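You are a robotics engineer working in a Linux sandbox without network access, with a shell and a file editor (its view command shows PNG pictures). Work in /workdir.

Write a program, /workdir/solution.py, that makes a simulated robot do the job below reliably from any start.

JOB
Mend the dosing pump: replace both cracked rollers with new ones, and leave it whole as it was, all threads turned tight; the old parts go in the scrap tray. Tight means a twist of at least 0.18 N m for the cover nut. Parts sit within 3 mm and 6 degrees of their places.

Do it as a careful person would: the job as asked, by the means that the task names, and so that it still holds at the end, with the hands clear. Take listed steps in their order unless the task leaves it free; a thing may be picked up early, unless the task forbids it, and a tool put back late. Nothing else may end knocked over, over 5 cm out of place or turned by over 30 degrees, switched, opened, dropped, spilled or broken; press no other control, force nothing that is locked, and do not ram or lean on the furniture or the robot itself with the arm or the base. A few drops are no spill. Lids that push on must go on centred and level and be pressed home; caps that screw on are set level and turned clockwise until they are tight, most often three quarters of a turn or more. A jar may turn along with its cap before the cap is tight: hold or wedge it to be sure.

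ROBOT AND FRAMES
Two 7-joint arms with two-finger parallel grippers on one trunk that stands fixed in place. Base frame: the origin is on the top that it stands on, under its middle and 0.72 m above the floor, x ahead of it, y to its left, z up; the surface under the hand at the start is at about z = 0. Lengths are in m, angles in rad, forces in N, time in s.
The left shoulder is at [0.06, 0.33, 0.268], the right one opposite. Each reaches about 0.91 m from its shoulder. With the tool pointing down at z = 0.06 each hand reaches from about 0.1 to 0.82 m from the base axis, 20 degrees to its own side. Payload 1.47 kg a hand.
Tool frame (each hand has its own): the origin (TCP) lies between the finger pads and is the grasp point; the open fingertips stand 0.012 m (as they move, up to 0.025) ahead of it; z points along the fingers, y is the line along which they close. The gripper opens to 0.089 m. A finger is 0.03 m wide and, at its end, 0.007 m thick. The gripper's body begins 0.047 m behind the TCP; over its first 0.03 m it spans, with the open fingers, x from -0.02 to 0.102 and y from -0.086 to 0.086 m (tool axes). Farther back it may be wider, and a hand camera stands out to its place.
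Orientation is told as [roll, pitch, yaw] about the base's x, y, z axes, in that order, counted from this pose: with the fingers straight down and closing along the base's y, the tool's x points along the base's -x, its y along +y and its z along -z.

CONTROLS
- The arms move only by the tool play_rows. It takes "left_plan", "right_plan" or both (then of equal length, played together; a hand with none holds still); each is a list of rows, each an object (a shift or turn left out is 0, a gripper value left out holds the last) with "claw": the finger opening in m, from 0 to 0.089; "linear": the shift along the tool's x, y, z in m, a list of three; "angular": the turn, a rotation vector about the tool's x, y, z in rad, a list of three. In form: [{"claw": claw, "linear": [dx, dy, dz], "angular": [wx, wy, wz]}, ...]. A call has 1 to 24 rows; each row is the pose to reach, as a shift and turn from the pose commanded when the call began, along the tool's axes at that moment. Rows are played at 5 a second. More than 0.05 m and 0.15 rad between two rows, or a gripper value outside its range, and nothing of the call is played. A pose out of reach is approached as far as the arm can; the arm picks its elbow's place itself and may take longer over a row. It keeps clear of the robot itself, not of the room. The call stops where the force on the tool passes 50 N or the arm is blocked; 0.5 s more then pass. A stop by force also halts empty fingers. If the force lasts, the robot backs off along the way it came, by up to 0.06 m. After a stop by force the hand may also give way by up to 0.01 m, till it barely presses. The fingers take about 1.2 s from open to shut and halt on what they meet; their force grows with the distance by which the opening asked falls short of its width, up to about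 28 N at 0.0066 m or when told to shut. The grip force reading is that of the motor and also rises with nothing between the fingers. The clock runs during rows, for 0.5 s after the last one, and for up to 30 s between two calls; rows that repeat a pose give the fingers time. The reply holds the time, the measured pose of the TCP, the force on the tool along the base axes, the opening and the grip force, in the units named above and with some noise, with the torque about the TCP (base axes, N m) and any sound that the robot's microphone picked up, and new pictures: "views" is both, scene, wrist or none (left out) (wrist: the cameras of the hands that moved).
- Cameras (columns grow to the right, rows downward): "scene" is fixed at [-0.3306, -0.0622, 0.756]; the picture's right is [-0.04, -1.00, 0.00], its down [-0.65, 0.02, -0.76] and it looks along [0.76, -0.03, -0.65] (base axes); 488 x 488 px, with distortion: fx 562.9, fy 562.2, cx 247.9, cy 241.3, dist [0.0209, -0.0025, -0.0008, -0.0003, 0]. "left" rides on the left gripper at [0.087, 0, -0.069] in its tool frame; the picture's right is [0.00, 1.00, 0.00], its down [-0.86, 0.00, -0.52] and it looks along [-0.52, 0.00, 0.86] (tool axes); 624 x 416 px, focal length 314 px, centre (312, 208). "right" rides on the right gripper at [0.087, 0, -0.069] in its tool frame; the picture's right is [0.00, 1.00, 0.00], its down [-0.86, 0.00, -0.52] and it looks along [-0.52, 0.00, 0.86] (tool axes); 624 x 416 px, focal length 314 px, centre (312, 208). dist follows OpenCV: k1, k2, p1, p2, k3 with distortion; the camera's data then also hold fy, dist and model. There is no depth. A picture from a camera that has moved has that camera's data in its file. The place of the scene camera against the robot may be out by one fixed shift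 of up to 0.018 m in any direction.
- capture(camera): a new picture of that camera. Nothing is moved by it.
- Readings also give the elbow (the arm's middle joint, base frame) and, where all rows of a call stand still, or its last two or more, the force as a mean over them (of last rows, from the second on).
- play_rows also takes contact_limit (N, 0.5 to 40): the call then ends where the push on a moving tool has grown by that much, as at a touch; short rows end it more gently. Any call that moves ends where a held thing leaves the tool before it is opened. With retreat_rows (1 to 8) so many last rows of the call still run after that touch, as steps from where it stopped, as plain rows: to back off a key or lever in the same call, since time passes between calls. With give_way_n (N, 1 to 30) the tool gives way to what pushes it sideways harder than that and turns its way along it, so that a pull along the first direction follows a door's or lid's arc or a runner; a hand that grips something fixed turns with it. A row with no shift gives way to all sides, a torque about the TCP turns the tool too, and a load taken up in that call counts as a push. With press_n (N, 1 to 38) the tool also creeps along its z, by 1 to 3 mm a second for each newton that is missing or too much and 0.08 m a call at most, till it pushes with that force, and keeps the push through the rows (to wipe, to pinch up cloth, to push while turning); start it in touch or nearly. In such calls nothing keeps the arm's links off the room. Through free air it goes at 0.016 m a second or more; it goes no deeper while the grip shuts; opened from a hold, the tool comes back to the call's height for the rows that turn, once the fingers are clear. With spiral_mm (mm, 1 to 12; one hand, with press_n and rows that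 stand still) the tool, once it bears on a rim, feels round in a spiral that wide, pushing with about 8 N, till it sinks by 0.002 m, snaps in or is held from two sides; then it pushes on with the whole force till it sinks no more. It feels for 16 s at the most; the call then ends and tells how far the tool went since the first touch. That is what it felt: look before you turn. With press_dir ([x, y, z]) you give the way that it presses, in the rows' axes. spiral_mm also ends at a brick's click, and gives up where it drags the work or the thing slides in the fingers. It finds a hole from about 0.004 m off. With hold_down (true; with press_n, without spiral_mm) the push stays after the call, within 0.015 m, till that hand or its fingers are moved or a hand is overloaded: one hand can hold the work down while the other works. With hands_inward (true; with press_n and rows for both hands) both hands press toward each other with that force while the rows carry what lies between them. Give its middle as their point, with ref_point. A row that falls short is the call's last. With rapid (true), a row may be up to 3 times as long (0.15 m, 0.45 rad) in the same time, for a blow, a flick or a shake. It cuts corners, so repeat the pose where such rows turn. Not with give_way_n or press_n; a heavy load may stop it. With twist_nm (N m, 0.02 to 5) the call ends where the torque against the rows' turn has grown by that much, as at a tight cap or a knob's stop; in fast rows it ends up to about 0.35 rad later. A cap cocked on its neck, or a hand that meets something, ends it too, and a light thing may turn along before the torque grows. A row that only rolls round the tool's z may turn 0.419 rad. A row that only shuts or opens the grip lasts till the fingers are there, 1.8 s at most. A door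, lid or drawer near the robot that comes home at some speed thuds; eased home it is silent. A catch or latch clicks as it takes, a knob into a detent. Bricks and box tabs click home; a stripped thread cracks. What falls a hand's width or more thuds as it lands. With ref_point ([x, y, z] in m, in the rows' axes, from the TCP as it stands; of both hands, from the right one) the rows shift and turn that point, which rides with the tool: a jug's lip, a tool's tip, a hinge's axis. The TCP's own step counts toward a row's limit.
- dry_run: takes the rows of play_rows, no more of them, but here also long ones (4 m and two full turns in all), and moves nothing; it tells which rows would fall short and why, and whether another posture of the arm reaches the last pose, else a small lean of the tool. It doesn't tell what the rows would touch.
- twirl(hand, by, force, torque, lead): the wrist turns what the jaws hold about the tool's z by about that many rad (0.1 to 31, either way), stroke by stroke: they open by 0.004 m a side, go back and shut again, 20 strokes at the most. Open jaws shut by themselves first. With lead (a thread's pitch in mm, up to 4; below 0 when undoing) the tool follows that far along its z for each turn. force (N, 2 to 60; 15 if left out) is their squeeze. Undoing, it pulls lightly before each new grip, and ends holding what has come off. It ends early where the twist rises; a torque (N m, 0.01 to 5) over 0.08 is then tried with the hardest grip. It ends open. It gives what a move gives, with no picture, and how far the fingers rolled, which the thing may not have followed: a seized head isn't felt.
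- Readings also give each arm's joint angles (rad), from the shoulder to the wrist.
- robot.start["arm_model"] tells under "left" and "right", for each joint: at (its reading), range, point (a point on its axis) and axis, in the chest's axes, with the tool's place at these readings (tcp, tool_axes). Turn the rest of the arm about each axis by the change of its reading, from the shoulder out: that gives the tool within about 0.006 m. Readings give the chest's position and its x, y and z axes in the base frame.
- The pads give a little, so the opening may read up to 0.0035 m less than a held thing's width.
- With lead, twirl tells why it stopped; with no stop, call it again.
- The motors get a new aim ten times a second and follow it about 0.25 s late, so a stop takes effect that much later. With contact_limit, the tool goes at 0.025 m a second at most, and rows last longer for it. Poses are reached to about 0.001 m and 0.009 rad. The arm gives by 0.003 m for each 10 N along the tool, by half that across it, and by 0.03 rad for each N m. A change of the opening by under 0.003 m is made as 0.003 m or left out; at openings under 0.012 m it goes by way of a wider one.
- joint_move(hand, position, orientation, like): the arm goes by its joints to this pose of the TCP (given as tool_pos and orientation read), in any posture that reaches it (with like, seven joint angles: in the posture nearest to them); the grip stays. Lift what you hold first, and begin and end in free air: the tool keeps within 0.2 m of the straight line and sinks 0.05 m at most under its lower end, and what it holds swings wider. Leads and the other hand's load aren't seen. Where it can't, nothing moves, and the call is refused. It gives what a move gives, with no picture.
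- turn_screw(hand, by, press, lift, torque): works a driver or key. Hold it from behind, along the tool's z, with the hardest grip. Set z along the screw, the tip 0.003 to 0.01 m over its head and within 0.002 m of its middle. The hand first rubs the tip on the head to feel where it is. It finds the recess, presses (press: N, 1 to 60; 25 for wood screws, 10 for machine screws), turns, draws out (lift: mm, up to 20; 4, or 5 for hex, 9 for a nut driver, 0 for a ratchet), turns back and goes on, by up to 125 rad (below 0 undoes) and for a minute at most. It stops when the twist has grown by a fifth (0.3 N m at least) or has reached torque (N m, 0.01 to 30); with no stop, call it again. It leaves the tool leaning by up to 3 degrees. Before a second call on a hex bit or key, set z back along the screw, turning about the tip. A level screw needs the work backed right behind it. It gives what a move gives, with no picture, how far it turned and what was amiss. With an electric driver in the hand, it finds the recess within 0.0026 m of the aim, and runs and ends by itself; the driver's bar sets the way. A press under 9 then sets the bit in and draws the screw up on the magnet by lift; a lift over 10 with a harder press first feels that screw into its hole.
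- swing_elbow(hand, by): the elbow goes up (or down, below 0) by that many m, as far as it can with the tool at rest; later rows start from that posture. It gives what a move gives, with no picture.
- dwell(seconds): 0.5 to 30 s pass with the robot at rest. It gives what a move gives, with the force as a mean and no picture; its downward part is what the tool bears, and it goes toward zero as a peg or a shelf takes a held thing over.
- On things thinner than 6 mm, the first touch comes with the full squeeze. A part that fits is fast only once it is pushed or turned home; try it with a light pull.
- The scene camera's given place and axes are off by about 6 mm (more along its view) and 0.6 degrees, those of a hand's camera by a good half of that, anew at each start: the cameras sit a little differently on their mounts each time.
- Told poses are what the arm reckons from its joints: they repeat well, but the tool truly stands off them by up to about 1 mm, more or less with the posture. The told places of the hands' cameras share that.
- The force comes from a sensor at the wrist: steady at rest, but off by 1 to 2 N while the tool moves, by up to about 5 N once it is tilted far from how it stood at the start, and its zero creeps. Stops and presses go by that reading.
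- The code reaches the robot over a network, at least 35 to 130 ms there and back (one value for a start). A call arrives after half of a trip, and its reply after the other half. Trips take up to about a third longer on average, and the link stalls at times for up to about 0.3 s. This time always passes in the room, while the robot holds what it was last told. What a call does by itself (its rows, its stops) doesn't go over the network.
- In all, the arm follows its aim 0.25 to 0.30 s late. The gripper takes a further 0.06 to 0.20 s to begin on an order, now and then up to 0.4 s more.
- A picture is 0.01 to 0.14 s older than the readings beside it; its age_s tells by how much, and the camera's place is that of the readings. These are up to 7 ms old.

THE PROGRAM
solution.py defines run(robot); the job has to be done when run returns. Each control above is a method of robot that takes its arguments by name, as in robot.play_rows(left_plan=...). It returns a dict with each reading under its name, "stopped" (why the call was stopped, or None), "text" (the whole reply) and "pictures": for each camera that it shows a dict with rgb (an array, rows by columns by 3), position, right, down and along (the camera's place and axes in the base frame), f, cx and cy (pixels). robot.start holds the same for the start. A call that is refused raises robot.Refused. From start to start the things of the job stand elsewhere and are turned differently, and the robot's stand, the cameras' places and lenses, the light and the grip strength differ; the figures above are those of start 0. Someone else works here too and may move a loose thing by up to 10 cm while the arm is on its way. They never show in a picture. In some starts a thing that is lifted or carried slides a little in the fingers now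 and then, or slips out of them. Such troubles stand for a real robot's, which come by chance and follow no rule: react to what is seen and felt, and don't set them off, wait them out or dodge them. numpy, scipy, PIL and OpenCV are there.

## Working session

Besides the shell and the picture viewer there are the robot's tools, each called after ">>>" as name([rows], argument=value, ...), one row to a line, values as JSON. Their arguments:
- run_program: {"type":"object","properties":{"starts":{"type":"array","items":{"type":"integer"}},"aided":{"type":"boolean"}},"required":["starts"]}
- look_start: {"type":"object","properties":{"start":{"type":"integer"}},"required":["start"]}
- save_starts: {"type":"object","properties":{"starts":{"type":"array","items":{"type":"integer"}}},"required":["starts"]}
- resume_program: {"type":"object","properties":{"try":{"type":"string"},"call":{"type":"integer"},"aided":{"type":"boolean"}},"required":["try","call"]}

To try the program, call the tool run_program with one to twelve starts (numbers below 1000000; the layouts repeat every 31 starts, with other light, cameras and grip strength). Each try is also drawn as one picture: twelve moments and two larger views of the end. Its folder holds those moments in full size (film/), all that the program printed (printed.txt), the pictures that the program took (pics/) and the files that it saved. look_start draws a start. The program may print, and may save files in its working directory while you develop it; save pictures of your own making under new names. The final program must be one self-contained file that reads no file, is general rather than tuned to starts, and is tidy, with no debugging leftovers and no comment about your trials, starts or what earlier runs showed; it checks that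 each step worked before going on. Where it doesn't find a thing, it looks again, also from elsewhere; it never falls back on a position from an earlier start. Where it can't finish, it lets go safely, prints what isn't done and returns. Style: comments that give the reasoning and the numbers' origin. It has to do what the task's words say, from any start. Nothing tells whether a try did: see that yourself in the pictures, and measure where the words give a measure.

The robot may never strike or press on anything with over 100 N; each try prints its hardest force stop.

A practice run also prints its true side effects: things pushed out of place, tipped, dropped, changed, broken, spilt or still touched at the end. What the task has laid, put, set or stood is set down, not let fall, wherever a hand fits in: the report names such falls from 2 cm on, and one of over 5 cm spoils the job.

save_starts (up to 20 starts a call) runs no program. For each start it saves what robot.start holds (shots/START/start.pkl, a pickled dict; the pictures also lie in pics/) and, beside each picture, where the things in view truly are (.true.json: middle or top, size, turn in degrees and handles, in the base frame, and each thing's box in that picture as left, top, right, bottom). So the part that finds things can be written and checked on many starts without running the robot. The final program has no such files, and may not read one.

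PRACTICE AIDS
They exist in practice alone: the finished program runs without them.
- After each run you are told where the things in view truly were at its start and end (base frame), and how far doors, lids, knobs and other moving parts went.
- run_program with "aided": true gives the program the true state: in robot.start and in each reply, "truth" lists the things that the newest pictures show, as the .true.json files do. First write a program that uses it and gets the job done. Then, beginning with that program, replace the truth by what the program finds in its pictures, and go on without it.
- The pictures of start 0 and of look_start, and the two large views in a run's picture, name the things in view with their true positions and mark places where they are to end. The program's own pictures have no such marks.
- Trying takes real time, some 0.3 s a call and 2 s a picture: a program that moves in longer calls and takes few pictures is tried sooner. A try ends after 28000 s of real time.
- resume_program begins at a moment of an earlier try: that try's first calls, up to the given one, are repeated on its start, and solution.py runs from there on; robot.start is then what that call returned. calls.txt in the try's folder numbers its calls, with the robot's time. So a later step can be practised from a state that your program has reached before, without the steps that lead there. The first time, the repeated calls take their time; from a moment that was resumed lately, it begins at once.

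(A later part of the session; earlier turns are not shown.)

```bash
cd /workdir; cat dev/flow.py
```

```text
# ---------------------------------------------------------------- the hand among the things

HOVER = 0.045  # from this far short of a grip the camera sees the part clear of the fingers
LEAD = 0.001  # the pitch of the studs' thread
THREAD = 0.006  # how far a nut screws down from where it first sits on its stud
HUB = np.array([0.27, 0.0, 0.3])  # in front of the trunk either hand has room to turn
OVER_LOOSE = COVER.tall + MAT + TIP + 0.01  # from this height of the TCP up, the fingers pass over every loose thing


def heading(axes):
    return np.arctan2(axes[1, 0], axes[0, 0])


class Part:
    """A thing of the job. `seat` is its place in the pump.

    `where` is "pump", "bench" (standing on it), "astray" (known to lie anyhow else), "lost", "hand" or "tray".
    """

    def __init__(self, name, kind, top, yaw, where, seat=None, rise=0.0):
        self.name, self.kind, self.top, self.yaw, self.where = name, kind, np.array(top, float), yaw, where
        self.seat, self.seat_yaw = seat, yaw
        self.rise = rise  # how far it must rise from its seat to be 8 mm clear of its pin, shaft or stud
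        # Of the last grip: the opening, its top's place and its axes in the tool frame, the hand's lean (pitch, roll)
        # that has it most nearly upright, its heading less the hand's at that lean, whether the grip suits the pump,
        # and whether the part lay overturned before.
        self.width, self.offset, self.held_axes = kind.width, np.zeros(3), UPRIGHT
        self.lean, self.turn, self.true_grip, self.overturned = (0.0, 0.0), 0.0, False, False
        self.floor = None  # the height that it stands on, known while it is where the hand put it
        self.spot = None  # the room kept for it on the bench
        self.lie, self.in_vain = None, []  # how a search last found it, and where the fingers then did not
        self.defeats = 0  # how often a hand has found no room for a grip on it since it was last held
        self.missed = False  # whether a look from over the grip has failed to show it since it was last moved

    def stand(self, top, yaw):
        if not self.kind.round:  # its ends look alike; it has turned the lesser way
            self.yaw += wrap(2 * (yaw - self.yaw)) / 2
        self.top, self.where = top, "bench"

    @property
    def place(self):
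        return self.lie.middle if self.where == "astray" else self.top

    def lose(self):
        """Neither camera nor fingers have found it where it was thought to be."""
        if self.where == "astray":
            self.in_vain.append(self.lie.middle)
        self.where, self.missed = "lost", True

    def note_grip(self, pose, width):
        kind, axes = self.kind, turned(self.yaw)
        if self.where == "astray":  # of two like ends the top is the one that the hand can better turn upward
            lies = (self.lie, self.lie.upside_down())[:len(kind.ways_up)]
            lie = min(lies, key=lambda lie: best_lean(pose.axes.T @ lie.axes[:, 2])[1])
            self.top, axes = lie.points(np.zeros(3), kind), lie.axes
        self.width, self.offset, self.held_axes = width, pose.axes.T @ (self.top - pose.place), pose.axes.T @ axes
        self.offset[1] = self.held_axes[1, 2] * kind.height / 2  # the jaws centre it
        self.lean = (0.0, 0.0) if kind is OLD_ROLLER else best_lean(self.held_axes[:, 2])[0]  # scrap need not stand
        self.turn = heading(Pose(None, 0.0, *self.lean).axes @ self.held_axes)
        self.true_grip = self.where != "astray" and np.hypot(*self.lean) < 0.1
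        self.where, self.in_vain, self.defeats, self.overturned = "hand", [], 0, axes[2, 2] < np.cos(0.5)

    def held_points(self):
        return self.offset + self.kind.skin @ self.held_axes.T

    def solids(self):
        kind = self.kind
        if self.where in ("hand", "lost"):
            return []
        if self.where == "astray":
            points = self.lie.points(kind.skin, kind)
            centre, size, angle = cv2.minAreaRect((points[:, :2] * 1000).astype(np.float32))
            return [Solid(at(np.array(centre) / 1000, points[:, 2].max()), np.radians(angle), np.array(size) / 2000)]
        if kind is TRAY:  # four walls, 3 mm thick
            axes, (a, b) = turned(self.yaw), kind.half
            return [Solid(self.top + axes @ [x, y, 0], self.yaw, half) for s in (-1, 1)
                    for x, y, half in ((s * (a - 0.002), 0, (0.002, b)), (0, s * (b - 0.002), (a, 0.002)))]
        solids = [Solid(self.top, self.yaw, kind.half, kind.radius if kind.round else 0)]
        return solids + ([Solid(self.top - [0, 0, kind.height], self.yaw, kind.base)] if kind.base else [])


# The leans (pitch, roll) at which neither camera nor palm touches the bench before the fingers do.
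LEANS = [(pitch / 20, roll / 20) for pitch in range(-13, 21) for roll in range(-10, 11)]
UP_AT_LEAN = np.array([Pose(None, 0.0, *lean).axes[2] for lean in LEANS])


def best_lean(up):
    """The lean that has this direction of the tool frame most nearly upward, and the angle that is left."""
    best = np.argmax(UP_AT_LEAN @ up)
    return LEANS[best], np.arccos(min(UP_AT_LEAN[best] @ up, 1))


def grip_pose(kind, top, yaw, pitch=0.0, shift=0.0):
    """The pose that grips a standing part `shift` off the fingers' middle; None if under 5 mm of it is held.

    The fingertips go to their usual depth, or less deep if a leaning finger's corner would touch the bench.
    """
    depth = min(TIP - kind.hold, kind.tall - 0.015 * abs(np.sin(pitch)) - 0.0015)
    if depth - shift * np.tan(pitch) < 0.005:
        return None
    return Pose(top + at(shift * unit(yaw), -depth), yaw, pitch).backed(TIP)


def any_grips(kind, lie):
    """Grips on a part that lies anyhow, as (width, [(pose, cost), ...]). The cheapest let a lean of the hand stand it up."""
    floor = lie.floor(kind)
    turns = [(spin, 0) for spin in range(0, 360, 15 if kind.round else 90)]
    # The cover's plate lets the fingers come from straight above only, and 13 mm down its handle.
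    turns, tips = (turns, [0]) if kind.base else (turns + [(0, 90), (0, -90)], range(0, 360, 10))
    depths, grips = (0.008, 0.005, 0.002, -0.002)[bool(kind.base):], {}
    for (spin, sideways), tip in product(turns, tips):
        tool = Rot.from_euler("yxz", [tip, sideways, spin], degrees=True).as_matrix() @ UPRIGHT  # in the part's frame
        lean = Pose.of(None, lie.axes @ tool)
        width = round(np.ptp(kind.shape @ tool[:, 1]), 3)
        if not (-0.65 <= lean.pitch <= 1.0 and abs(lean.roll) <= 0.5 and width < 0.065):
            continue
        release, left = min((best_lean(way * tool[2]) for way in kind.ways_up), key=lambda found: found[1])
        up, hand = Pose(None, 0.0, *release).axes[2], hand_points(width + 0.018)
        body = (kind.skin + [0, 0, kind.height / 2]) @ tool
        for shift, depth in product((0, -0.007, 0.007), depths):
            middle = np.array([shift, 0, TIP - depth])  # the part's, in the tool frame
            pose, bite = lean.moved_to(lie.middle - lean.axes @ middle), depth + abs(tool[2, 2]) * kind.height / 2
            if bite > 0.004 and (pose.place[2] + hand @ lean.axes[2]).min() > floor + 0.0012:
                # Let go up to 0.25 rad off the upright, or a few mm high, it still comes to stand.
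                fall = max(((middle + body) @ up).min() - (hand @ up).min(), 0)
                cost = 0.06 * max(left - 0.25, 0) + 0.5 * fall + 0.3 * (abs(shift) + abs(width - kind.width))
                grips.setdefault(width, []).append((pose, cost - 2 * min(bite, 0.01)))
    return sorted(grips.items(), key=lambda item: min(cost for _, cost in item[1]))


class Hand:
    """The working hand with its camera, and what it knows of the things round it."""

    def __init__(self, robot):
        self.robot, self.arm, self.other = robot, Arm(robot, "left"), Arm(robot, "right")
        self.pump = self.map = self.held = None
        self.way_back = []  # the stops of the last long way's last leg, backward
        self.parts, self.felt = [], []  # the latter: solids for what the hand has met unforeseen
        self.feet = [Foot(self.arm.shoulder), Foot(self.other.shoulder)]
        self.trunk = self.feet + [Solid((0, 0, 0.6), 0, (0.05, 0.05), 0.05)]  # the latter is the mast between them

    def look(self):
        arm, pose = self.arm, self.arm.pose
        picture = self.robot.capture(camera=arm.side)["pictures"][arm.side]
        if arm.gains is None:
            arm.gains = white_balance(picture)
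        return View(picture, arm.gains, arm.mount, [pose.place + body @ pose.axes.T for body in finger_bodies(arm.width)])

    def solids(self, skip=None):
        pump = self.pump
        pieces = Pump.PIECES if pump else []
        fixed = [Solid(pump.point(side, v, top), pump.yaw, half) for u, v, *half, top in pieces for side in {u, -u}]
        fixed += [foot.flange for foot in self.feet]
        return fixed + self.felt + [solid for part in self.parts if part is not skip for solid in part.solids()]

    def outside(self, opening):
        """Points on the hand and on its load, in the tool frame."""
        return np.vstack([hand_points(opening)] + ([self.held.held_points()] if self.held else []))

    def room(self, poses, outside, skip=None):
        """For each pose: how far, up to 4 cm, these points of the tool stay from known things, unknown things and the trunk."""
        points = np.array([pose.place + outside @ pose.axes.T for pose in poses])
        lowest = points[..., 2].min(0)
        return [np.min([thing.distance(points[:, lowest < thing.height + 0.04]).min(1, initial=0.04) for thing in things]
                       + [np.full(len(poses), 0.04)], axis=0)
                for things in (self.solids(skip), [self.map] if self.map else [], self.trunk)]

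    def elbow_room(self, elbow):
        """How much nearer to the wall the elbow, which stands out 0.1 m round its joint, may come from this place."""
        return self.pump.from_wall(elbow) - min(0.1, self.pump.from_wall(self.arm.shoulder)) if self.pump else 1.0

    def ease(self, poses):
        """For each pose: whether the arm may get there (a dry run has the last word), and how easily."""
        arm = self.arm
        wrists = np.abs([arm.wrist_for(pose) for pose in poses])
        stretch = np.array([np.linalg.norm(arm.within_reach(pose).place - pose.place) for pose in poses])
        # The robot keeps the flange 0.12 m from the other shoulder's axis; nearer than 0.2 m to its own, it lays the elbow down.
        flanges, rears = (np.array([[np.linalg.norm(pose.backed(back).place[:2] - shoulder) for pose in poses]
                                    for shoulder in (arm.shoulder, self.other.shoulder)]) for back in (0.12, 0.3))
        own, foreign = flanges
        trapped = np.maximum(np.minimum(flanges, 0.26) - rears, 0).sum(0)  # a wrist that leans under a shoulder cannot rise
        # Wrist and camera stand out 0.11 m from the fingers' line.
        wall = self.pump.from_wall(np.array([[pose.place, pose.backed(0.25).place] for pose in poses])).min(1)
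        leans = np.array([np.hypot(pose.pitch, pose.roll) for pose in poses])
        postures = np.array([arm.posture_for(pose) for pose in poses])
        bends, elbows = postures[:, 0], postures[:, 1:]
        return ((wall > 0.11) & (self.elbow_room(elbows) > 0.02) & (stretch < 0.012) & (own > 0.16) & (foreign > 0.1),
                0.4 * np.minimum(own, 0.23) + 1.5 * np.minimum(own, 0.205) + 0.4 * np.minimum(foreign, 0.14)
                - stretch - 0.02 * leans - 0.04 * np.maximum(0.1 - bends, 0) - 0.3 * trapped
                - 0.0005 * wrists - 0.03 * np.maximum(wrists - 2.4, 0))

    def map_slack(self, part):
        """The map errs on the safe side by 2 cm, and by more where a part is seen to lie in what it takes for a thing."""
        return 0.02 - (min(self.map.distance(at(part.place, 0)), 0) if part and part is not self.held else 0)

    def ranked(self, choices, opening, part=None, least=0.0015):
        """Of (pose, cost) pairs at a part the poses that touch nothing: first the roomy, upright and easy to reach."""
        choices = [(pose, cost) for pose, cost in choices if pose]
        if not choices:
            return []
        poses, costs = zip(*choices)
        (known, unknown, trunk), (possible, score) = self.room(poses, self.outside(opening), part), self.ease(poses)
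        score += (np.minimum(known, 0.015) + 0.5 * np.minimum(unknown, 0.035) + 0.3 * np.minimum(trunk, 0.02)
                  + np.minimum(trunk, 0.003))
        possible &= (known > least) & (unknown > -self.map_slack(part)) & (trunk > -0.008)
        return [poses[k] for k in np.argsort(np.array(costs) - score) if possible[k]]

    def margins(self, part, poses, width, opening):
        """For grips on a part that lies anyhow: the least of the room round the hand, the play and the pads' overlap."""
        kind, lie, hand = part.kind, part.lie, hand_points(opening)
        spine = lie.middle + np.linspace(-1, 1, 13)[:, None] * (lie.axes @ kind.spine)
        local = np.array([(spine - pose.place) @ pose.axes for pose in poses])
        overlap = np.minimum(TIP - local[..., 2], 0.015 - np.abs(local[..., 0])).max(1)
        play = (opening - width) / 2 - np.abs(local[..., 1].mean(1))
        over_floor = np.array([pose.place[2] + (hand @ pose.axes[2]).min() for pose in poses]) - lie.floor(kind)
        known, unknown, trunk = self.room(poses, hand, part)
        least = np.min([overlap, play, known, unknown + self.map_slack(part), over_floor + 0.001, trunk], axis=0)
        return np.where(self.ease(poses)[0], least, -1)

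    def tight_grips(self, part, poses, width, opening, least):
        """Grips with at least that margin, the roomiest first, made from these by small changes that gain room."""
        lie, dice = part.lie, np.random.default_rng(0)

        def changed(pose, size):
            spin, tip, *shift = size * dice.normal(0, [0.2 * part.kind.round, 0.2, 0.005, 0.003, 0.005])
            turn = (Rot.from_rotvec(spin * lie.axes[:, 2]) * Rot.from_rotvec(tip * pose.axes[:, 1])).as_matrix()
            return Pose.of(lie.middle + turn @ (pose.place - lie.middle + pose.axes @ shift), turn @ pose.axes)

        poses = [changed(poses[k], 0.5) for k in dice.integers(len(poses), size=800)]
        margins = self.margins(part, poses, width, opening)
        for size, kept in zip(np.geomspace(0.8, 0.1, 18), np.geomspace(100, 15, 18).astype(int)):
            broods = [[poses[k]] + [changed(poses[k], size) for _ in range(300 // kept)] for k in np.argsort(-margins)[:kept]]
            margins = self.margins(part, sum(broods, []), width, opening).reshape(kept, -1)
            poses, margins = [brood[k] for brood, k in zip(broods, margins.argmax(1))], margins.max(1)
        return [poses[k] for k in np.argsort(-margins) if margins[k] > least]

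    def level_leg(self, start, end, least, outside):
        """The stops of a level way between two poses, at the lowest height from `least` up that leaves 2 cm of room."""
< truncated lines 241-870 >
...e in poses], HOVER, width + play)
                    return self.lift_out(part, pose, width)
        raise NoWay("no grip on the %s has room" % part.name)

    def seize(self, part):
        """Takes a part that is neither in its seat nor lost, by the gentlest means that gets at it."""
        for means in (self.pick_up if part.where == "bench" else self.gather, self.make_room, self.prise_out):
            with suppress(NoWay):
                return means(part)
        part.defeats += 1
        raise NoWay("the fingers cannot get at the " + part.name)

    def fetch(self, part):
        """Has the other hand bring a part that the working hand cannot get at."""
        self.change_hands()
        try:
            for _ in range(4):
                if part.where in ("bench", "astray", "lost"):
                    self.next_step(part)(part)
        finally:
            self.empty_hand()
            self.change_hands()

    def next_step(self, part):
        """The step from wherever the part is toward having it in the fingers or, from there, upright on the bench."""
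        return {"pump": self.unscrew if part.kind is NUT else self.take_out, "bench": self.seize, "astray": self.seize,
                "lost": self.search, "hand": self.lay_aside}[part.where]

    def advance(self, part):
        step = self.next_step(part)
        try:
            step(part)
        except NoWay:
            if step != self.seize:
                raise
            self.fetch(part)

    def set_down(self, pose, where):
        """Lowers the held part from over the pose until it stands, and lets go."""
        part = self.held
        # The pose is for the bench itself. On the mat the part stands 3 mm sooner, and it may have slid by 12 mm either way.
        self.lower(pose.moved_to(pose.place - [0, 0, 0.016]), 3, 0.021)
        short = self.arm.pose.place[2] - pose.place[2]
        if not -0.015 < short < 0.018:
            self.felt.append(Solid(at(pose.place, max(short, 0.01)), 0, (0.015, 0.015)))
            self.back_off(0.03)
            raise Blocked("the %s does not come to stand where it should" % part.name)
        self.let_go(where)

    def standing_pose(self, place, yaw):
        """The pose that has the held part as upright as it can be, with it or a finger touching down at that place."""
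        part = self.held
        pose = Pose(place, yaw, *part.lean)
        middle = pose.axes @ (part.offset - part.held_axes[:, 2] * part.kind.tall / 2)
        return pose.moved_to(place - at(middle, (self.outside(self.arm.width) @ pose.axes[2]).min()))

    def set_down_at(self, places, opening, back):
        """Goes to `back` short of the best of these (place, yaw, cost) for the held part, and returns that pose."""
        poses = [(self.standing_pose(place, yaw), cost) for place, yaw, cost in places]
        choices = [(pose, cost + 0.001 * abs(self.arm.wrist_for(pose) - self.arm.wrist)) for pose, cost in poses]
        return self.approach(self.ranked(choices, opening, self.held), back)

    def lay_aside(self, part):
        places = [(spot, yaw, 0.05 * cost) for spot, along, cost in self.free_spots(part)
                  for yaw in (np.radians(range(0, 360, 20)) if part.kind.round else along - part.turn + np.array([0, np.pi]))]
        if not places:
            raise Failure("there is no room on the bench for the " + part.name)
        self.set_down(self.set_down_at(places, self.arm.width + 0.016, 0.025), "bench")
        felt = part.top[2] - part.kind.tall  # the floor's height, if the part has sat in the fingers as was thought
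        sure = part.true_grip and -0.002 < felt < MAT + 0.002
        part.floor = MAT * (felt > MAT / 2) if sure else self.map.look_up(self.map.floor, part.top)
        part.top[2] = part.kind.tall + part.floor
        if part.overturned:  # stood up, it may have toppled again or be upside down
            part.where = "lost"

    def empty_hand(self):
        """Lays down what the hand still holds: on a free spot or, failing that, on whatever is right under it."""
        try:
            if self.held:
                self.lay_aside(self.held)
        except (Failure, self.robot.Refused):
            if self.held:
                self.lower(self.arm.aimed.at_height(0.02), 3)
                self.let_go("lost")

    def scrap(self, part):
        """Sets an old roller down in the tray, whose floor is 4 mm thick."""
        tray, tolerance = self.tray, 0.006
        for _ in range(4):
            places = [(tray.top + turned(tray.yaw) @ [x, y, 0.004 - TRAY.tall], yaw, 0.01 * np.hypot(x, y))
                      for x in np.linspace(-0.045, 0.045, 5) for y in np.linspace(-0.03, 0.03, 3)
                      for yaw in np.radians(range(0, 360, 30))]
            pose = self.set_down_at(places, self.arm.width + 0.013, 0.11)
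            top, seen = tray.top, settle(self.look(), TRAY, tray.top, tray.yaw, (8, 4, 3))
            if seen.share > 0.45 and np.linalg.norm(seen.top - top) < tolerance:
                self.go([pose.backed(0.035)])
                self.set_down(pose, "tray")
                return self.check_scrapped(part)
            self.find_tray()
            # From close by, the label on its wall can pass for its outline; the picture from above is the surer one.
            tolerance = 0.02 if np.linalg.norm(tray.top - top) < 0.004 else 0.006
        raise Failure("the scrap tray is never where it was last seen")

    def in_tray(self, part):
        tray = self.tray
        return Solid(tray.top, tray.yaw, TRAY.half).beside(part.place) < 0 and part.place[2] < tray.top[2] + 0.005

    def check_scrapped(self, part):
        """Makes sure, if need be from other sides, that the roller has stayed in the tray."""
        if not self.shows(part, part.top, part.yaw):
            self.search(part)
            if not self.in_tray(part):
                raise Failure("the %s is not in the scrap tray" % part.name)
            part.top, part.where = at(part.place, 0.031), "tray"

    # -------- putting in

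    def check_grip(self, part):
        """A part that has slid in the fingers would miss its pin; in a true grip it is seen within 1.5 mm."""
        pose = self.arm.pose
        top = pose.place + pose.axes @ part.offset
        seen = settle(self.look(), part.kind, top, pose.yaw + part.turn, (12, 6, 3))
        if seen.share > 0.6 and np.linalg.norm(seen.top - top) > 0.0035:
            raise Failure("the %s has slid in the fingers" % part.name)

    def put_in(self, part):
        """Lowers the held part onto its pins, shaft or studs, down to its seat; a nut to where its thread begins."""
        lift = THREAD * (part.kind is NUT)
        pose = self.approach(self.seat_poses(part, lift), part.rise)
        self.check_grip(part)
        self.arm.heard = ""
        short = self.lower(pose.backed(-0.002), 4, 0.005) - 0.002
        for _ in range(2):
            if short > 0.0025:  # it stands on a tip; the chamfers lead in from 1.5 mm, a spiral from 4 mm
                self.arm.press(6, 5, spiral_mm=4)
                self.check_load()
                short = self.arm.pose.place[2] - pose.place[2]
        # On a tip a part stands 6 mm high or more; in its seat it may seem 3 mm high if the mat was misjudged.
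        if short > 0.0045 or (part.kind is CAP and not self.snap()):
            self.go([pose.backed(part.rise)], step=0.005)
            raise Failure("the %s does not go home" % part.name)
        self.let_go("pump")
        self.check_seat(part, lift)

    def snap(self):
        """Presses ever harder until the snap is heard."""
        for force in (12, 18, 24):
            self.arm.press(force, 8)
            self.check_load()
            if "snap" in self.arm.heard:
                return True
        return False

    def check_seat(self, part, lift=0.0):
        """Makes sure, if need be from other sides, that the part has stayed where it was let go."""
        part.top, part.yaw = part.seat + [0, 0, lift], part.seat_yaw
        if not self.shows(part, part.top, part.yaw):
            self.search(part)
            if part.where != "pump":
                raise Failure("the %s is not in its seat" % part.name)

    # -------- the nuts

    def reach_for(self, nut):
        """Takes the open fingers to a nut on its stud. Returns the wrist's angles at the clockwise and the other end."""
        self.lower_round(nut, self.approach(self.seat_poses(nut, nut.top[2] - nut.seat[2]), HOVER, NUT.width + 0.012))
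        ends = [self.arm.wrist - self.arm.free_roll(way) for way in (1, -1)]
        if ends[1] - ends[0] < 1.0:
            raise Failure("the hand has no room to turn at the nut")
        return ends

    def regrip(self, nut, wrist):
        """Opens by 4 mm a side, rolls back to that wrist angle and shuts again."""
        if self.held:
            self.held, nut.where = None, "pump"
            self.arm.grip(NUT.width + 0.008)
        self.arm.roll(self.arm.wrist - wrist)
        self.close_on(nut)

    def screw(self, nut, angle, **options):
        nut.top[2] -= self.arm.roll(angle, LEAD, **options) * LEAD / (2 * np.pi)

    def unscrew(self, nut):
        clockwise, anticlockwise = self.reach_for(nut)
        for _ in range(80):
            self.regrip(nut, clockwise)
            self.screw(nut, self.arm.wrist - anticlockwise)
            risen = nut.top[2] - nut.seat[2]
            if risen > THREAD + 0.0002:
                here = self.arm.aimed
                if not self.back_off(0.004, step=0.001, contact_limit=5):
                    self.back_off(nut.rise, step=0.005)
                    return
                self.go([here])
            if risen > 2 * THREAD:
                break
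        self.let_go("pump")
        nut.top = nut.seat + [0, 0, THREAD / 2]
        raise Failure("the nut does not come off")

    def wind_up(self, nut, end, zero, twists):
        """Turns on in steps, noting the twist after each, until the nut is tight, the stroke ends or nothing bears.

        Tight is the 0.18 N m asked for and three times a reading's noise, thrice over. The pads let the nut
        slip at 0.3 to 0.45 N m, so with a weak grip ten steps of slipping over 0.23 N m have to do.
        """
        idle = 0
        for _ in range(int((self.arm.wrist - end) / 0.15)):
            self.screw(nut, 0.15)
            twists.append(self.arm.read("ft_torque")[2] - zero)
            over = lambda least: sum(twist > least for twist in twists)
            if over(0.28) >= 3 or (over(0.23) >= 3 and over(0.15) >= 10):
                return True
            idle = 0 if twists[-1] > 0.1 else idle + 1
            if idle > 7:
                break
        return False

    def tighten(self, nut):
        clockwise, anticlockwise = self.reach_for(nut)
        zero, twists = np.mean([self.robot.dwell(seconds=0.5)[self.arm.side + "_ft_torque"][2] for _ in range(3)]), []
        for _ in range(80):
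            self.regrip(nut, anticlockwise)
            bears = max(twists[-3:], default=0) > 0.1
            if not bears:
                self.screw(nut, self.arm.wrist - clockwise, twist_nm=0.1)
            if (bears or self.arm.reply["stopped"]) and self.wind_up(nut, clockwise, zero, twists):
                self.let_go("pump")
                return self.check_seat(nut)
            if nut.top[2] < nut.seat[2] - 0.002:
                break
        self.let_go("pump")
        nut.top = nut.seat + [0, 0, THREAD / 2]
        raise Failure("the nut turns without getting tight")

    # -------- whole steps

    def remove(self, part):
        for _ in range(14):
            self.advance(part)
            if part.where == "bench":
                return
        raise Failure("the %s cannot be laid away" % part.name)

    def discard(self, part):
        for _ in range(14):
            if part.where == "hand":
                return self.scrap(part)
            try:
                self.advance(part)
            except NoWay:  # one that has fallen into a corner of the tray may as well stay there
                if not self.in_tray(part):
                    raise
                part.top, part.where = at(part.place, 0.031), "tray"
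                return None
        raise Failure("the %s cannot be gripped" % part.name)

    def fit(self, part):
        for _ in range(14):
            if part.where == "hand" and part.true_grip:
                part.true_grip = False  # if this fails, the next try begins with a new grip
                self.put_in(part)
                return self.tighten(part) if part.kind is NUT else None
            self.advance(part)
        raise Failure("the %s cannot be gripped from above" % part.name)

    def attempt(self, step, *arguments):
        """Does a step, and again from the state that it was left in if it fails."""
        for left in range(6, -1, -1):
            try:
                return step(*arguments)
            except (Failure, self.robot.Refused, ValueError, cv2.error) as why:  # the last two: a fit with nothing to fit to
                if not left:
                    raise
                print("Trying again:", why)
                if isinstance(why, Blocked):
                    with suppress(Failure):
                        self.review()

    def prepare(self):
        """The left hand, which starts over the work, does the job unless a nut lies beyond its reach."""
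        side = self.arm.aim[1]
        self.attempt(self.find_pump, [(0.25, side), (0.25, side - 0.15), (0.4, side - 0.1), (0.3, side + 0.2), (0.5, side + 0.1)])
        if max(np.linalg.norm(top[:2] - self.arm.shoulder) for _, top, _ in self.pump.marks()) > 0.69:
            self.change_hands()
            self.main_arm = self.arm
            self.attempt(self.find_pump, [self.pump.point(u, v, 0) for u, v in ((-0.03, -0.02), (0.05, 0), (-0.1, 0.05))])
        else:
            self.attempt(self.park, self.other)
        self.attempt(self.measure_pump)
        self.list_parts()
        self.survey()
        return ([(self.remove, part) for part in self.nuts + [self.cover, self.cap, self.bar]]
                + [(self.discard, part) for part in self.old_rollers]
                + [(self.fit, part) for part in self.new_rollers + [self.bar, self.cap, self.cover] + self.nuts])

    def leave(self):
        self.empty_hand()
        self.withdraw()


def run(robot):
    mechanic, steps = Mechanic(robot), None
    try:
        steps = mechanic.prepare()
        while steps:
            mechanic.attempt(*steps[0])
            del steps[0]
        print("The pump is mended.")
    except Exception as why:  # whatever it was, the hand must not be left holding a part
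        print("Stopped:", why)
        print("Not done:", ", ".join("%s %s" % (step.__name__, part.name) for step, part in steps) if steps else "the whole job")
    try:
        mechanic.leave()
    except (Failure, robot.Refused) as why:
        print("The hand could not be taken clear:", why)
```

```bash
cd /workdir; sed -n 238,560p dev/flow.py
```

```text
    def level_leg(self, start, end, least, outside):
        """The stops of a level way between two poses, at the lowest height from `least` up that leaves 2 cm of room."""
        arm = self.arm
        if np.linalg.norm((end.place - start.place)[:2]) > 0.06:  # a loose thing may have been moved into the way
            least = max(least, OVER_LOOSE)
        for height in least + np.arange(0, 0.4, 0.015):
            first, last = (arm.within_reach(pose.at_height(height)) for pose in (start, end))
            poses = arm.path([first, last], 0.015, 0.15)[len(arm.path([first], 0.015, 0.15)) - 1:]
            if np.min(self.room(poses, outside)[:2]) > 0.02:
                return [first, first, last, last]  # the arm lags and would cut a corner, so each is given twice
        return None

    def routes(self, goal):
        """Ways to a pose as lists of stops: up, across and down."""
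        arm, here = self.arm, self.arm.aimed
        outside = self.outside(arm.width)[::3]
        wrists = (np.clip(arm.wrist, -WRIST_END, WRIST_END), arm.wrist_for(goal))
        # A way round leads farther from the trunk, where the hand has room to turn; out of a corner it leads back as it came.
        middle = (here.place + goal.place) / 2
        detours = [[], [arm.with_wrist(middle + [0.07, 0, 0], np.mean(wrists))], [here.moved_to(HUB), goal.moved_to(HUB)]]
        detours += [self.way_back[-1:]] if self.way_back else []
        detours += [[arm.with_wrist(place, wrist) for wrist in wrists] for place in (HUB, middle + [0.14, 0, 0])]
        for detour in detours:
            if self.pump and any(self.pump.from_wall(pose.place) < 0.15 for pose in detour):
                continue
            ends, least = [here] + detour + [goal], [here.place[2]] + [0.06] * len(detour) + [goal.place[2]]
            legs = [self.level_leg(ends[k], ends[k + 1], max(least[k:k + 2]), outside) for k in range(len(ends) - 1)]
            if all(legs):
                yield sum(legs, []) + [goal]

    def ways(self, poses, back):
        """(pose, stops) for the ways to `back` short of these poses that pass a dry run."""
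        poses = sorted(poses, key=self.arm.setbacks)
        sample = poses[:15] + poses[15::1 + len(poses) // 40]  # the best are much alike
        # A pose that the first way does not end at is most likely out of reach; only the best get a second chance.
        for chosen, patient, trials in ((sample, False, 80), (poses[:3], True, 18)):
            for pose in chosen:
                for stops in self.routes(pose.backed(back)) if trials > 0 else []:
                    trials -= 1
                    all_the_way, gets_there = self.arm.trial(stops + [pose])
                    if all_the_way:
                        yield pose, stops
                    if all_the_way or not (gets_there or patient):
                        break

    def travel(self, stops):
        """Follows a route, and feels its way on the last of it, where a loose thing may have been moved to.

        The elbow drifts by up to 15 mm a row, so near the wall the calls are short and it is raised between them.
        """
        arm, goal, stopped = self.arm, stops[-1], None
        high = goal.at_height(np.clip(OVER_LOOSE, goal.place[2], max(stops[-2].place[2], goal.place[2])))
        poses = arm.path(stops[:-1] + [high], 0.035, 0.14)
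        while poses and not stopped:
            if self.elbow_room(arm.read("elbow")) < 0.06:
                arm.raise_elbow()
            count = int(np.clip(self.elbow_room(arm.read("elbow")) / 0.015, 3, 24))
            stopped, poses = arm.play(poses[:count]), poses[count:]
            self.check_load()
        if stopped or (high.place[2] > goal.place[2] and self.go([goal], step=0.005, contact_limit=10)):
            raise Blocked("the %s arm was stopped on its way" % arm.side)

    def find_way(self, poses, back):
        for pose, stops in self.ways(poses, back):
            with suppress(NoWay):  # if the dry run has passed by a hair, the next pose gets its ways from here
                self.travel(stops)
                if np.linalg.norm(stops[-4].place - stops[-3].place) > 0.05:
                    self.way_back = stops[:-5:-1]
                return pose
        raise NoWay("the %s arm has no way there" % self.arm.side)

    def approach(self, poses, back, opening=None):
        """Goes to `back` short of the first of these poses that the arm can get to, and returns that pose."""
        arm = self.arm
        if not poses:
            raise NoWay("there is no room for the %s hand" % arm.side)
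        if opening and abs(opening - arm.width) > 0.002:  # a dry run reckons with the opening as it is
            arm.grip(opening)
        arm.mend_posture()
        if arm.flipped or abs(arm.joints[2]) > 1.2:  # it has had no room to right itself; the elbow would sweep the bench
            with suppress(NoWay):
                self.go_to_hub()
        try:
            return self.find_way(poses, back)
        except NoWay:
            if abs(arm.joints[2]) < 0.4 and self.can_rise():
                raise
        self.go_to_hub()
        return self.find_way(poses, back)

    def can_rise(self):
        here = self.arm.aimed
        return self.arm.trial([self.arm.within_reach(here.at_height(max(here.place[2], HUB[2])))])[0]

    def go_to_hub(self):
        """Takes the hand into the open, where the elbow has room to rise. From under a shoulder it backs out as it came."""
        arm = self.arm
        hubs = [arm.with_wrist(HUB, wrist) for wrist in (0, 1.5, -1.5)]
        if not self.can_rise():
            with suppress(NoWay):
                self.back_off(0.1, contact_limit=15)
        try:
            self.find_way(hubs + [arm.aimed.at_height(HUB[2])], 0)
        except NoWay:
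            self.go(self.way_back, contact_limit=15)
            self.find_way(hubs, 0)
        finally:
            arm.mend_posture(0)

    def withdraw(self):
        """Takes the hand up, clear of the work."""
        arm = self.arm
        self.approach([arm.within_reach(arm.aimed.at_height(max(arm.aim[2], HUB[2]))), arm.with_wrist(HUB, 0)], 0)

    def go(self, stops, **options):
        stopped = self.arm.follow(stops, **options)
        self.check_load()
        return stopped

    def check_load(self):
        """The jaws are told to shut, so they close in when the part is gone."""
        part = self.held
        if part and self.arm.width < part.width - 0.005:
            self.held, part.where, part.missed = None, "lost", False
            part.top, part.yaw = at(self.arm.aim, part.kind.tall), self.arm.pose.yaw + part.turn
            raise Failure("the %s slipped out of the fingers" % part.name)

    def lower(self, pose, force, slack=0.004):
        """Goes to the pose until something is touched; returns how far short of it the hand is."""
        for limit in (force, force + 2):  # the reading swings by 2 N in motion, so an early stop is tried once more
            stopped = self.go([pose], step=0.005, contact_limit=limit)
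            short = (pose.place - self.arm.pose.place) @ pose.axes[:, 2]
            if not stopped or short < slack:
                break
        return short

    def back_off(self, distance, **options):
        return self.go([self.arm.aimed.backed(distance)], **options)

    def lower_round(self, part, pose, force=4):
        """Takes the open fingers down on both sides of a part."""
        if self.lower(pose, force) > 0.004:
            self.back_off(HOVER, step=0.015)
            if part.where != "pump":
                part.lose()
            raise Blocked("something is in the way of the fingers at the " + part.name)

    def close_on(self, part, width=None):
        width = width or part.kind.width
        closed = self.arm.grip(0)
        if abs(closed - width) > 0.0035:  # the pads give by that much
            self.arm.grip(max(closed, width) + 0.012)
            self.back_off(HOVER, step=0.015)
            part.lose()
            raise Failure("the fingers closed to %.1f mm, which is not the %s" % (closed * 1000, part.name))
        part.note_grip(self.arm.pose, width)
        self.held = part

    def let_go(self, where):
        part, pose = self.held, self.arm.pose
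        self.held, part.where, part.missed = None, where, False
        part.top, part.yaw = pose.place + pose.axes @ part.offset, pose.yaw + part.turn
        self.arm.grip(part.width + 0.013)
        with suppress(NoWay):  # a leaning hand may have the trunk behind it; the next way begins upward
            self.back_off(HOVER, step=0.015)

    def park(self, arm):
        """Takes a hand far from the line of the mat, but neither it nor its elbow toward the wall."""
        pump = self.pump
        lane = np.array([pump.point(u, 0, 0)[:2] for u in np.arange(-0.4, 0.11, 0.05)])

        def cost(place):
            elbow = place - 0.42 * unit(arm.bearing(place))  # at this height it stands that far back from the hand
            too_near = (0.13 - pump.from_wall(place), min(0.1, pump.from_wall(arm.shoulder)) - pump.from_wall(elbow))
            return 9 * np.maximum(too_near, 0).sum() - np.linalg.norm(lane - place, axis=1).min()

        places = sorted((arm.shoulder + reach * unit(angle)
                         for reach, angle in product((0.26, 0.32, 0.38), np.radians(range(-45, 46, 10)))), key=cost)
        # The right shoulder bulges toward the work unless it is flipped; that swing needs room behind.
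        flip = arm.side == "right" and pump.local(arm.shoulder)[1] < 0.1
        for place in places[:4]:
            with suppress(Failure, self.robot.Refused):
                arm.mend_posture()
                arm.follow([arm.within_reach(Pose(at(arm.aim, 0.43), arm.aimed.yaw)),
                            arm.with_wrist(at(place, 0.43), np.clip(arm.wrist, -2.2, 2.2))], step=0.045)
                if flip:
                    arm.repose(at(place, 0.43), flipped=True)
                if not flip or arm.flipped:
                    break
        if np.linalg.norm(lane - arm.aim[:2], axis=1).min() < 0.2:  # the two hands would meet over the mat
            raise Failure("the %s arm cannot be put out of the way" % arm.side)

    def change_hands(self):
        with suppress(NoWay):
            self.go_to_hub()
        self.park(self.arm)
        self.arm, self.other, self.way_back = self.other, self.arm, []
        self.arm.mend_posture()


# ---------------------------------------------------------------- getting to know the bench

def ring_merit(kind, seen):
    """A white roller's shaded side has the grey of the bench, so one that stands there is better known by its ring."""
    return 0.45 + seen.share if kind is NEW_ROLLER else 0.0


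class Surveyor(Hand):
    """Finds the things of the job, and finds them again."""

    def __init__(self, robot):
        super().__init__(robot)
        self.tray = None
        self.views = []
        self.main_arm = self.arm

    def look_down_on(self, place, height=0.36):
        """A picture from nearly straight over a place, or from as near to that as trunk and reach let the hand come."""
        arm, pump = self.arm, self.pump
        if pump and pump.from_wall(place) < 0.2:  # the leaning wrist needs that much
            place = pump.point(pump.local(place)[0], Pump.WALL - 0.2, 0)
        away = np.array([max(place[0], 0.23), place[1]]) - arm.shoulder
        place = at(arm.shoulder + away * max(0.28 / np.linalg.norm(away), 1), height)
        poses = [arm.within_reach(Pose(place, yaw, 0.45)) for yaw in (0, 0.5, -0.5, 1.0, np.pi)]
        self.approach([pose for pose in poses if abs(arm.wrist_for(pose)) < 3.0], 0, None if self.held else 0.04)
        return self.look()

    def look_closely(self, part, place):
        """Up to three close pictures of a place, from sides at least 0.5 rad apart and with nothing in front of it."""
        # The place comes to lie a little over the picture's middle, clear of the fingers.
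        camera, sight = np.array([0.087, 0, -0.069]), np.array([-0.42, 0, 0.907])
        views, sides = [], []
        for _ in range(3):
            choices = []
            for yaw, pitch, extra in product(np.radians(range(0, 360, 20)), (0, 0.45, 0.9), (0, 0.07)):
                pose, distance = Pose(place, yaw, pitch), 0.17 + part.kind.radius + extra
                side = -pose.axes @ sight
                if all(side @ other < np.cos(0.5) for other in sides):
                    hidden = self.clearance(place + np.arange(0.02, 0.2, 0.01)[:, None] * side, part).min() < 0.005
                    pose = pose.moved_to(place - pose.axes @ camera + distance * side)
                    choices.append((pose, 0.1 * extra + 0.02 * hidden + 0.001 * abs(self.arm.wrist_for(pose) - self.arm.wrist)))
            try:
                sides.append(-self.approach(self.ranked(choices, 0.04, least=0.012), 0, 0.04).axes @ sight)
            except NoWay:
                break
            views.append(self.look())
        return views

    def looks(self, places, height=0.36):
        """Pictures from over those of the places that the hand can get to, one by one."""
        for place in places:
            try:
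                yield self.look_down_on(place, height)
            except NoWay:
                continue

    def find_pump(self, lookouts):
        self.go([Pose(at(self.arm.aim, max(self.arm.aim[2], 0.38)), self.arm.aimed.yaw)])
        self.views = []
        for view in self.looks(lookouts, 0.38):
            self.views.append(view)
            pump = spot_pump(view)
            facing = pump.facing(self.views) if pump else 0
            if abs(facing) > 0.3:
                self.pump = Pump(pump.place, pump.yaw + np.pi * (facing < 0))
                return
        raise Failure("the pump is not to be seen")

    def measure_pump(self):
        """Looks at the pump closely from opposite sides, which gives its place and the camera's true mount."""
        views, aside = [], at(unit(self.other.bearing(self.pump.place)), 0)
        for turns in ((1, 0.5, 1.5), (-1, -0.5, -1.5), (0, 2), (2, 0)):
            poses = [Pose(self.pump.point(0, 0, 0.19) + shift * aside, self.pump.yaw + turn * np.pi / 2)
                     for shift in (0, 0.04) for turn in turns]
            try:
                self.approach([pose for pose in poses if abs(self.arm.wrist_for(pose)) < WRIST_END], 0, 0.045)
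            except NoWay:
                continue
            views.append(self.look())
            if len(views) >= 2:
                pump, mount, share = fit_pump(views, self.pump, np.zeros(6), 1.0, (20, 10, 5, 3, 3))
                if share > 0.55:
                    self.pump, self.arm.mount = Pump(pump.place, pump.yaw + np.pi * (pump.facing(views) < 0)), mount
                    return
        raise Failure("the pump's place could not be measured")

    def list_parts(self):
        """The closed pump's parts, at the heights of this model."""
        pump = self.pump

        def part(name, kind, u, v, top, rise, turn=0.0):
            self.parts.append(Part(name, kind, pump.point(u, v, top), pump.yaw + turn, "pump", pump.point(u, v, top), rise))
            return self.parts[-1]

        self.nuts = [part("nut", NUT, side * Pump.STUD, 0, 0.127, 0.020) for side in (-1, 1)]
        self.cover = part("cover", COVER, 0, 0, 0.125, 0.082, np.pi / 2)
        self.cap = part("rotor cap", CAP, 0, Pump.ROTOR, 0.101, 0.020)
        self.bar = part("rotor bar", BAR, 0, Pump.ROTOR, 0.087, 0.027)
        self.old_rollers = [part("cracked roller", OLD_ROLLER, side * Pump.PIN, Pump.ROTOR, 0.077, 0.041) for side in (-1, 1)]

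    def loose(self, views, kind, skip=None):
        """Sightings on the bench, best first, that are neither a known thing, nor print, nor twice the same."""
        taken = [solid for solid in self.solids(skip) if solid.top[2] > 0.04] + self.trunk
        taken += [solid for part in self.parts if part is not skip and part.kind is kind for solid in part.solids()]
        found = []
        for seen in sorted((seen for view in views for seen in sightings(view, kind, skip and skip.floor)),
                           key=lambda seen: -seen.share):
            if (all(solid.beside(seen.top) > 0.002 for solid in taken)
                    and all(np.linalg.norm(seen.top - other.top) > max(0.015, kind.radius) for other in found)
                    and (self.map is None or self.map.look_up(self.map.in_clutter, seen.top) < 0.025)):
                found.append(seen)
        return found

    def survey(self):
        """Finds the tray and the new rollers, and maps the free bench."""
        for view in self.views:
            view.set_mount(self.arm.mount)
        lookouts = [(0.02, -0.02), (-0.3, -0.02), (-0.12, -0.12), (0.05, 0.15), (-0.45, 0.05), (0.08, -0.17), (-0.15, 0.1),
                    (-0.35, -0.15)]
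        pump_parts = self.parts
        for count, view in enumerate(self.looks([self.pump.point(u, v, 0) for u, v in lookouts])):
            self.views.append(view)
```

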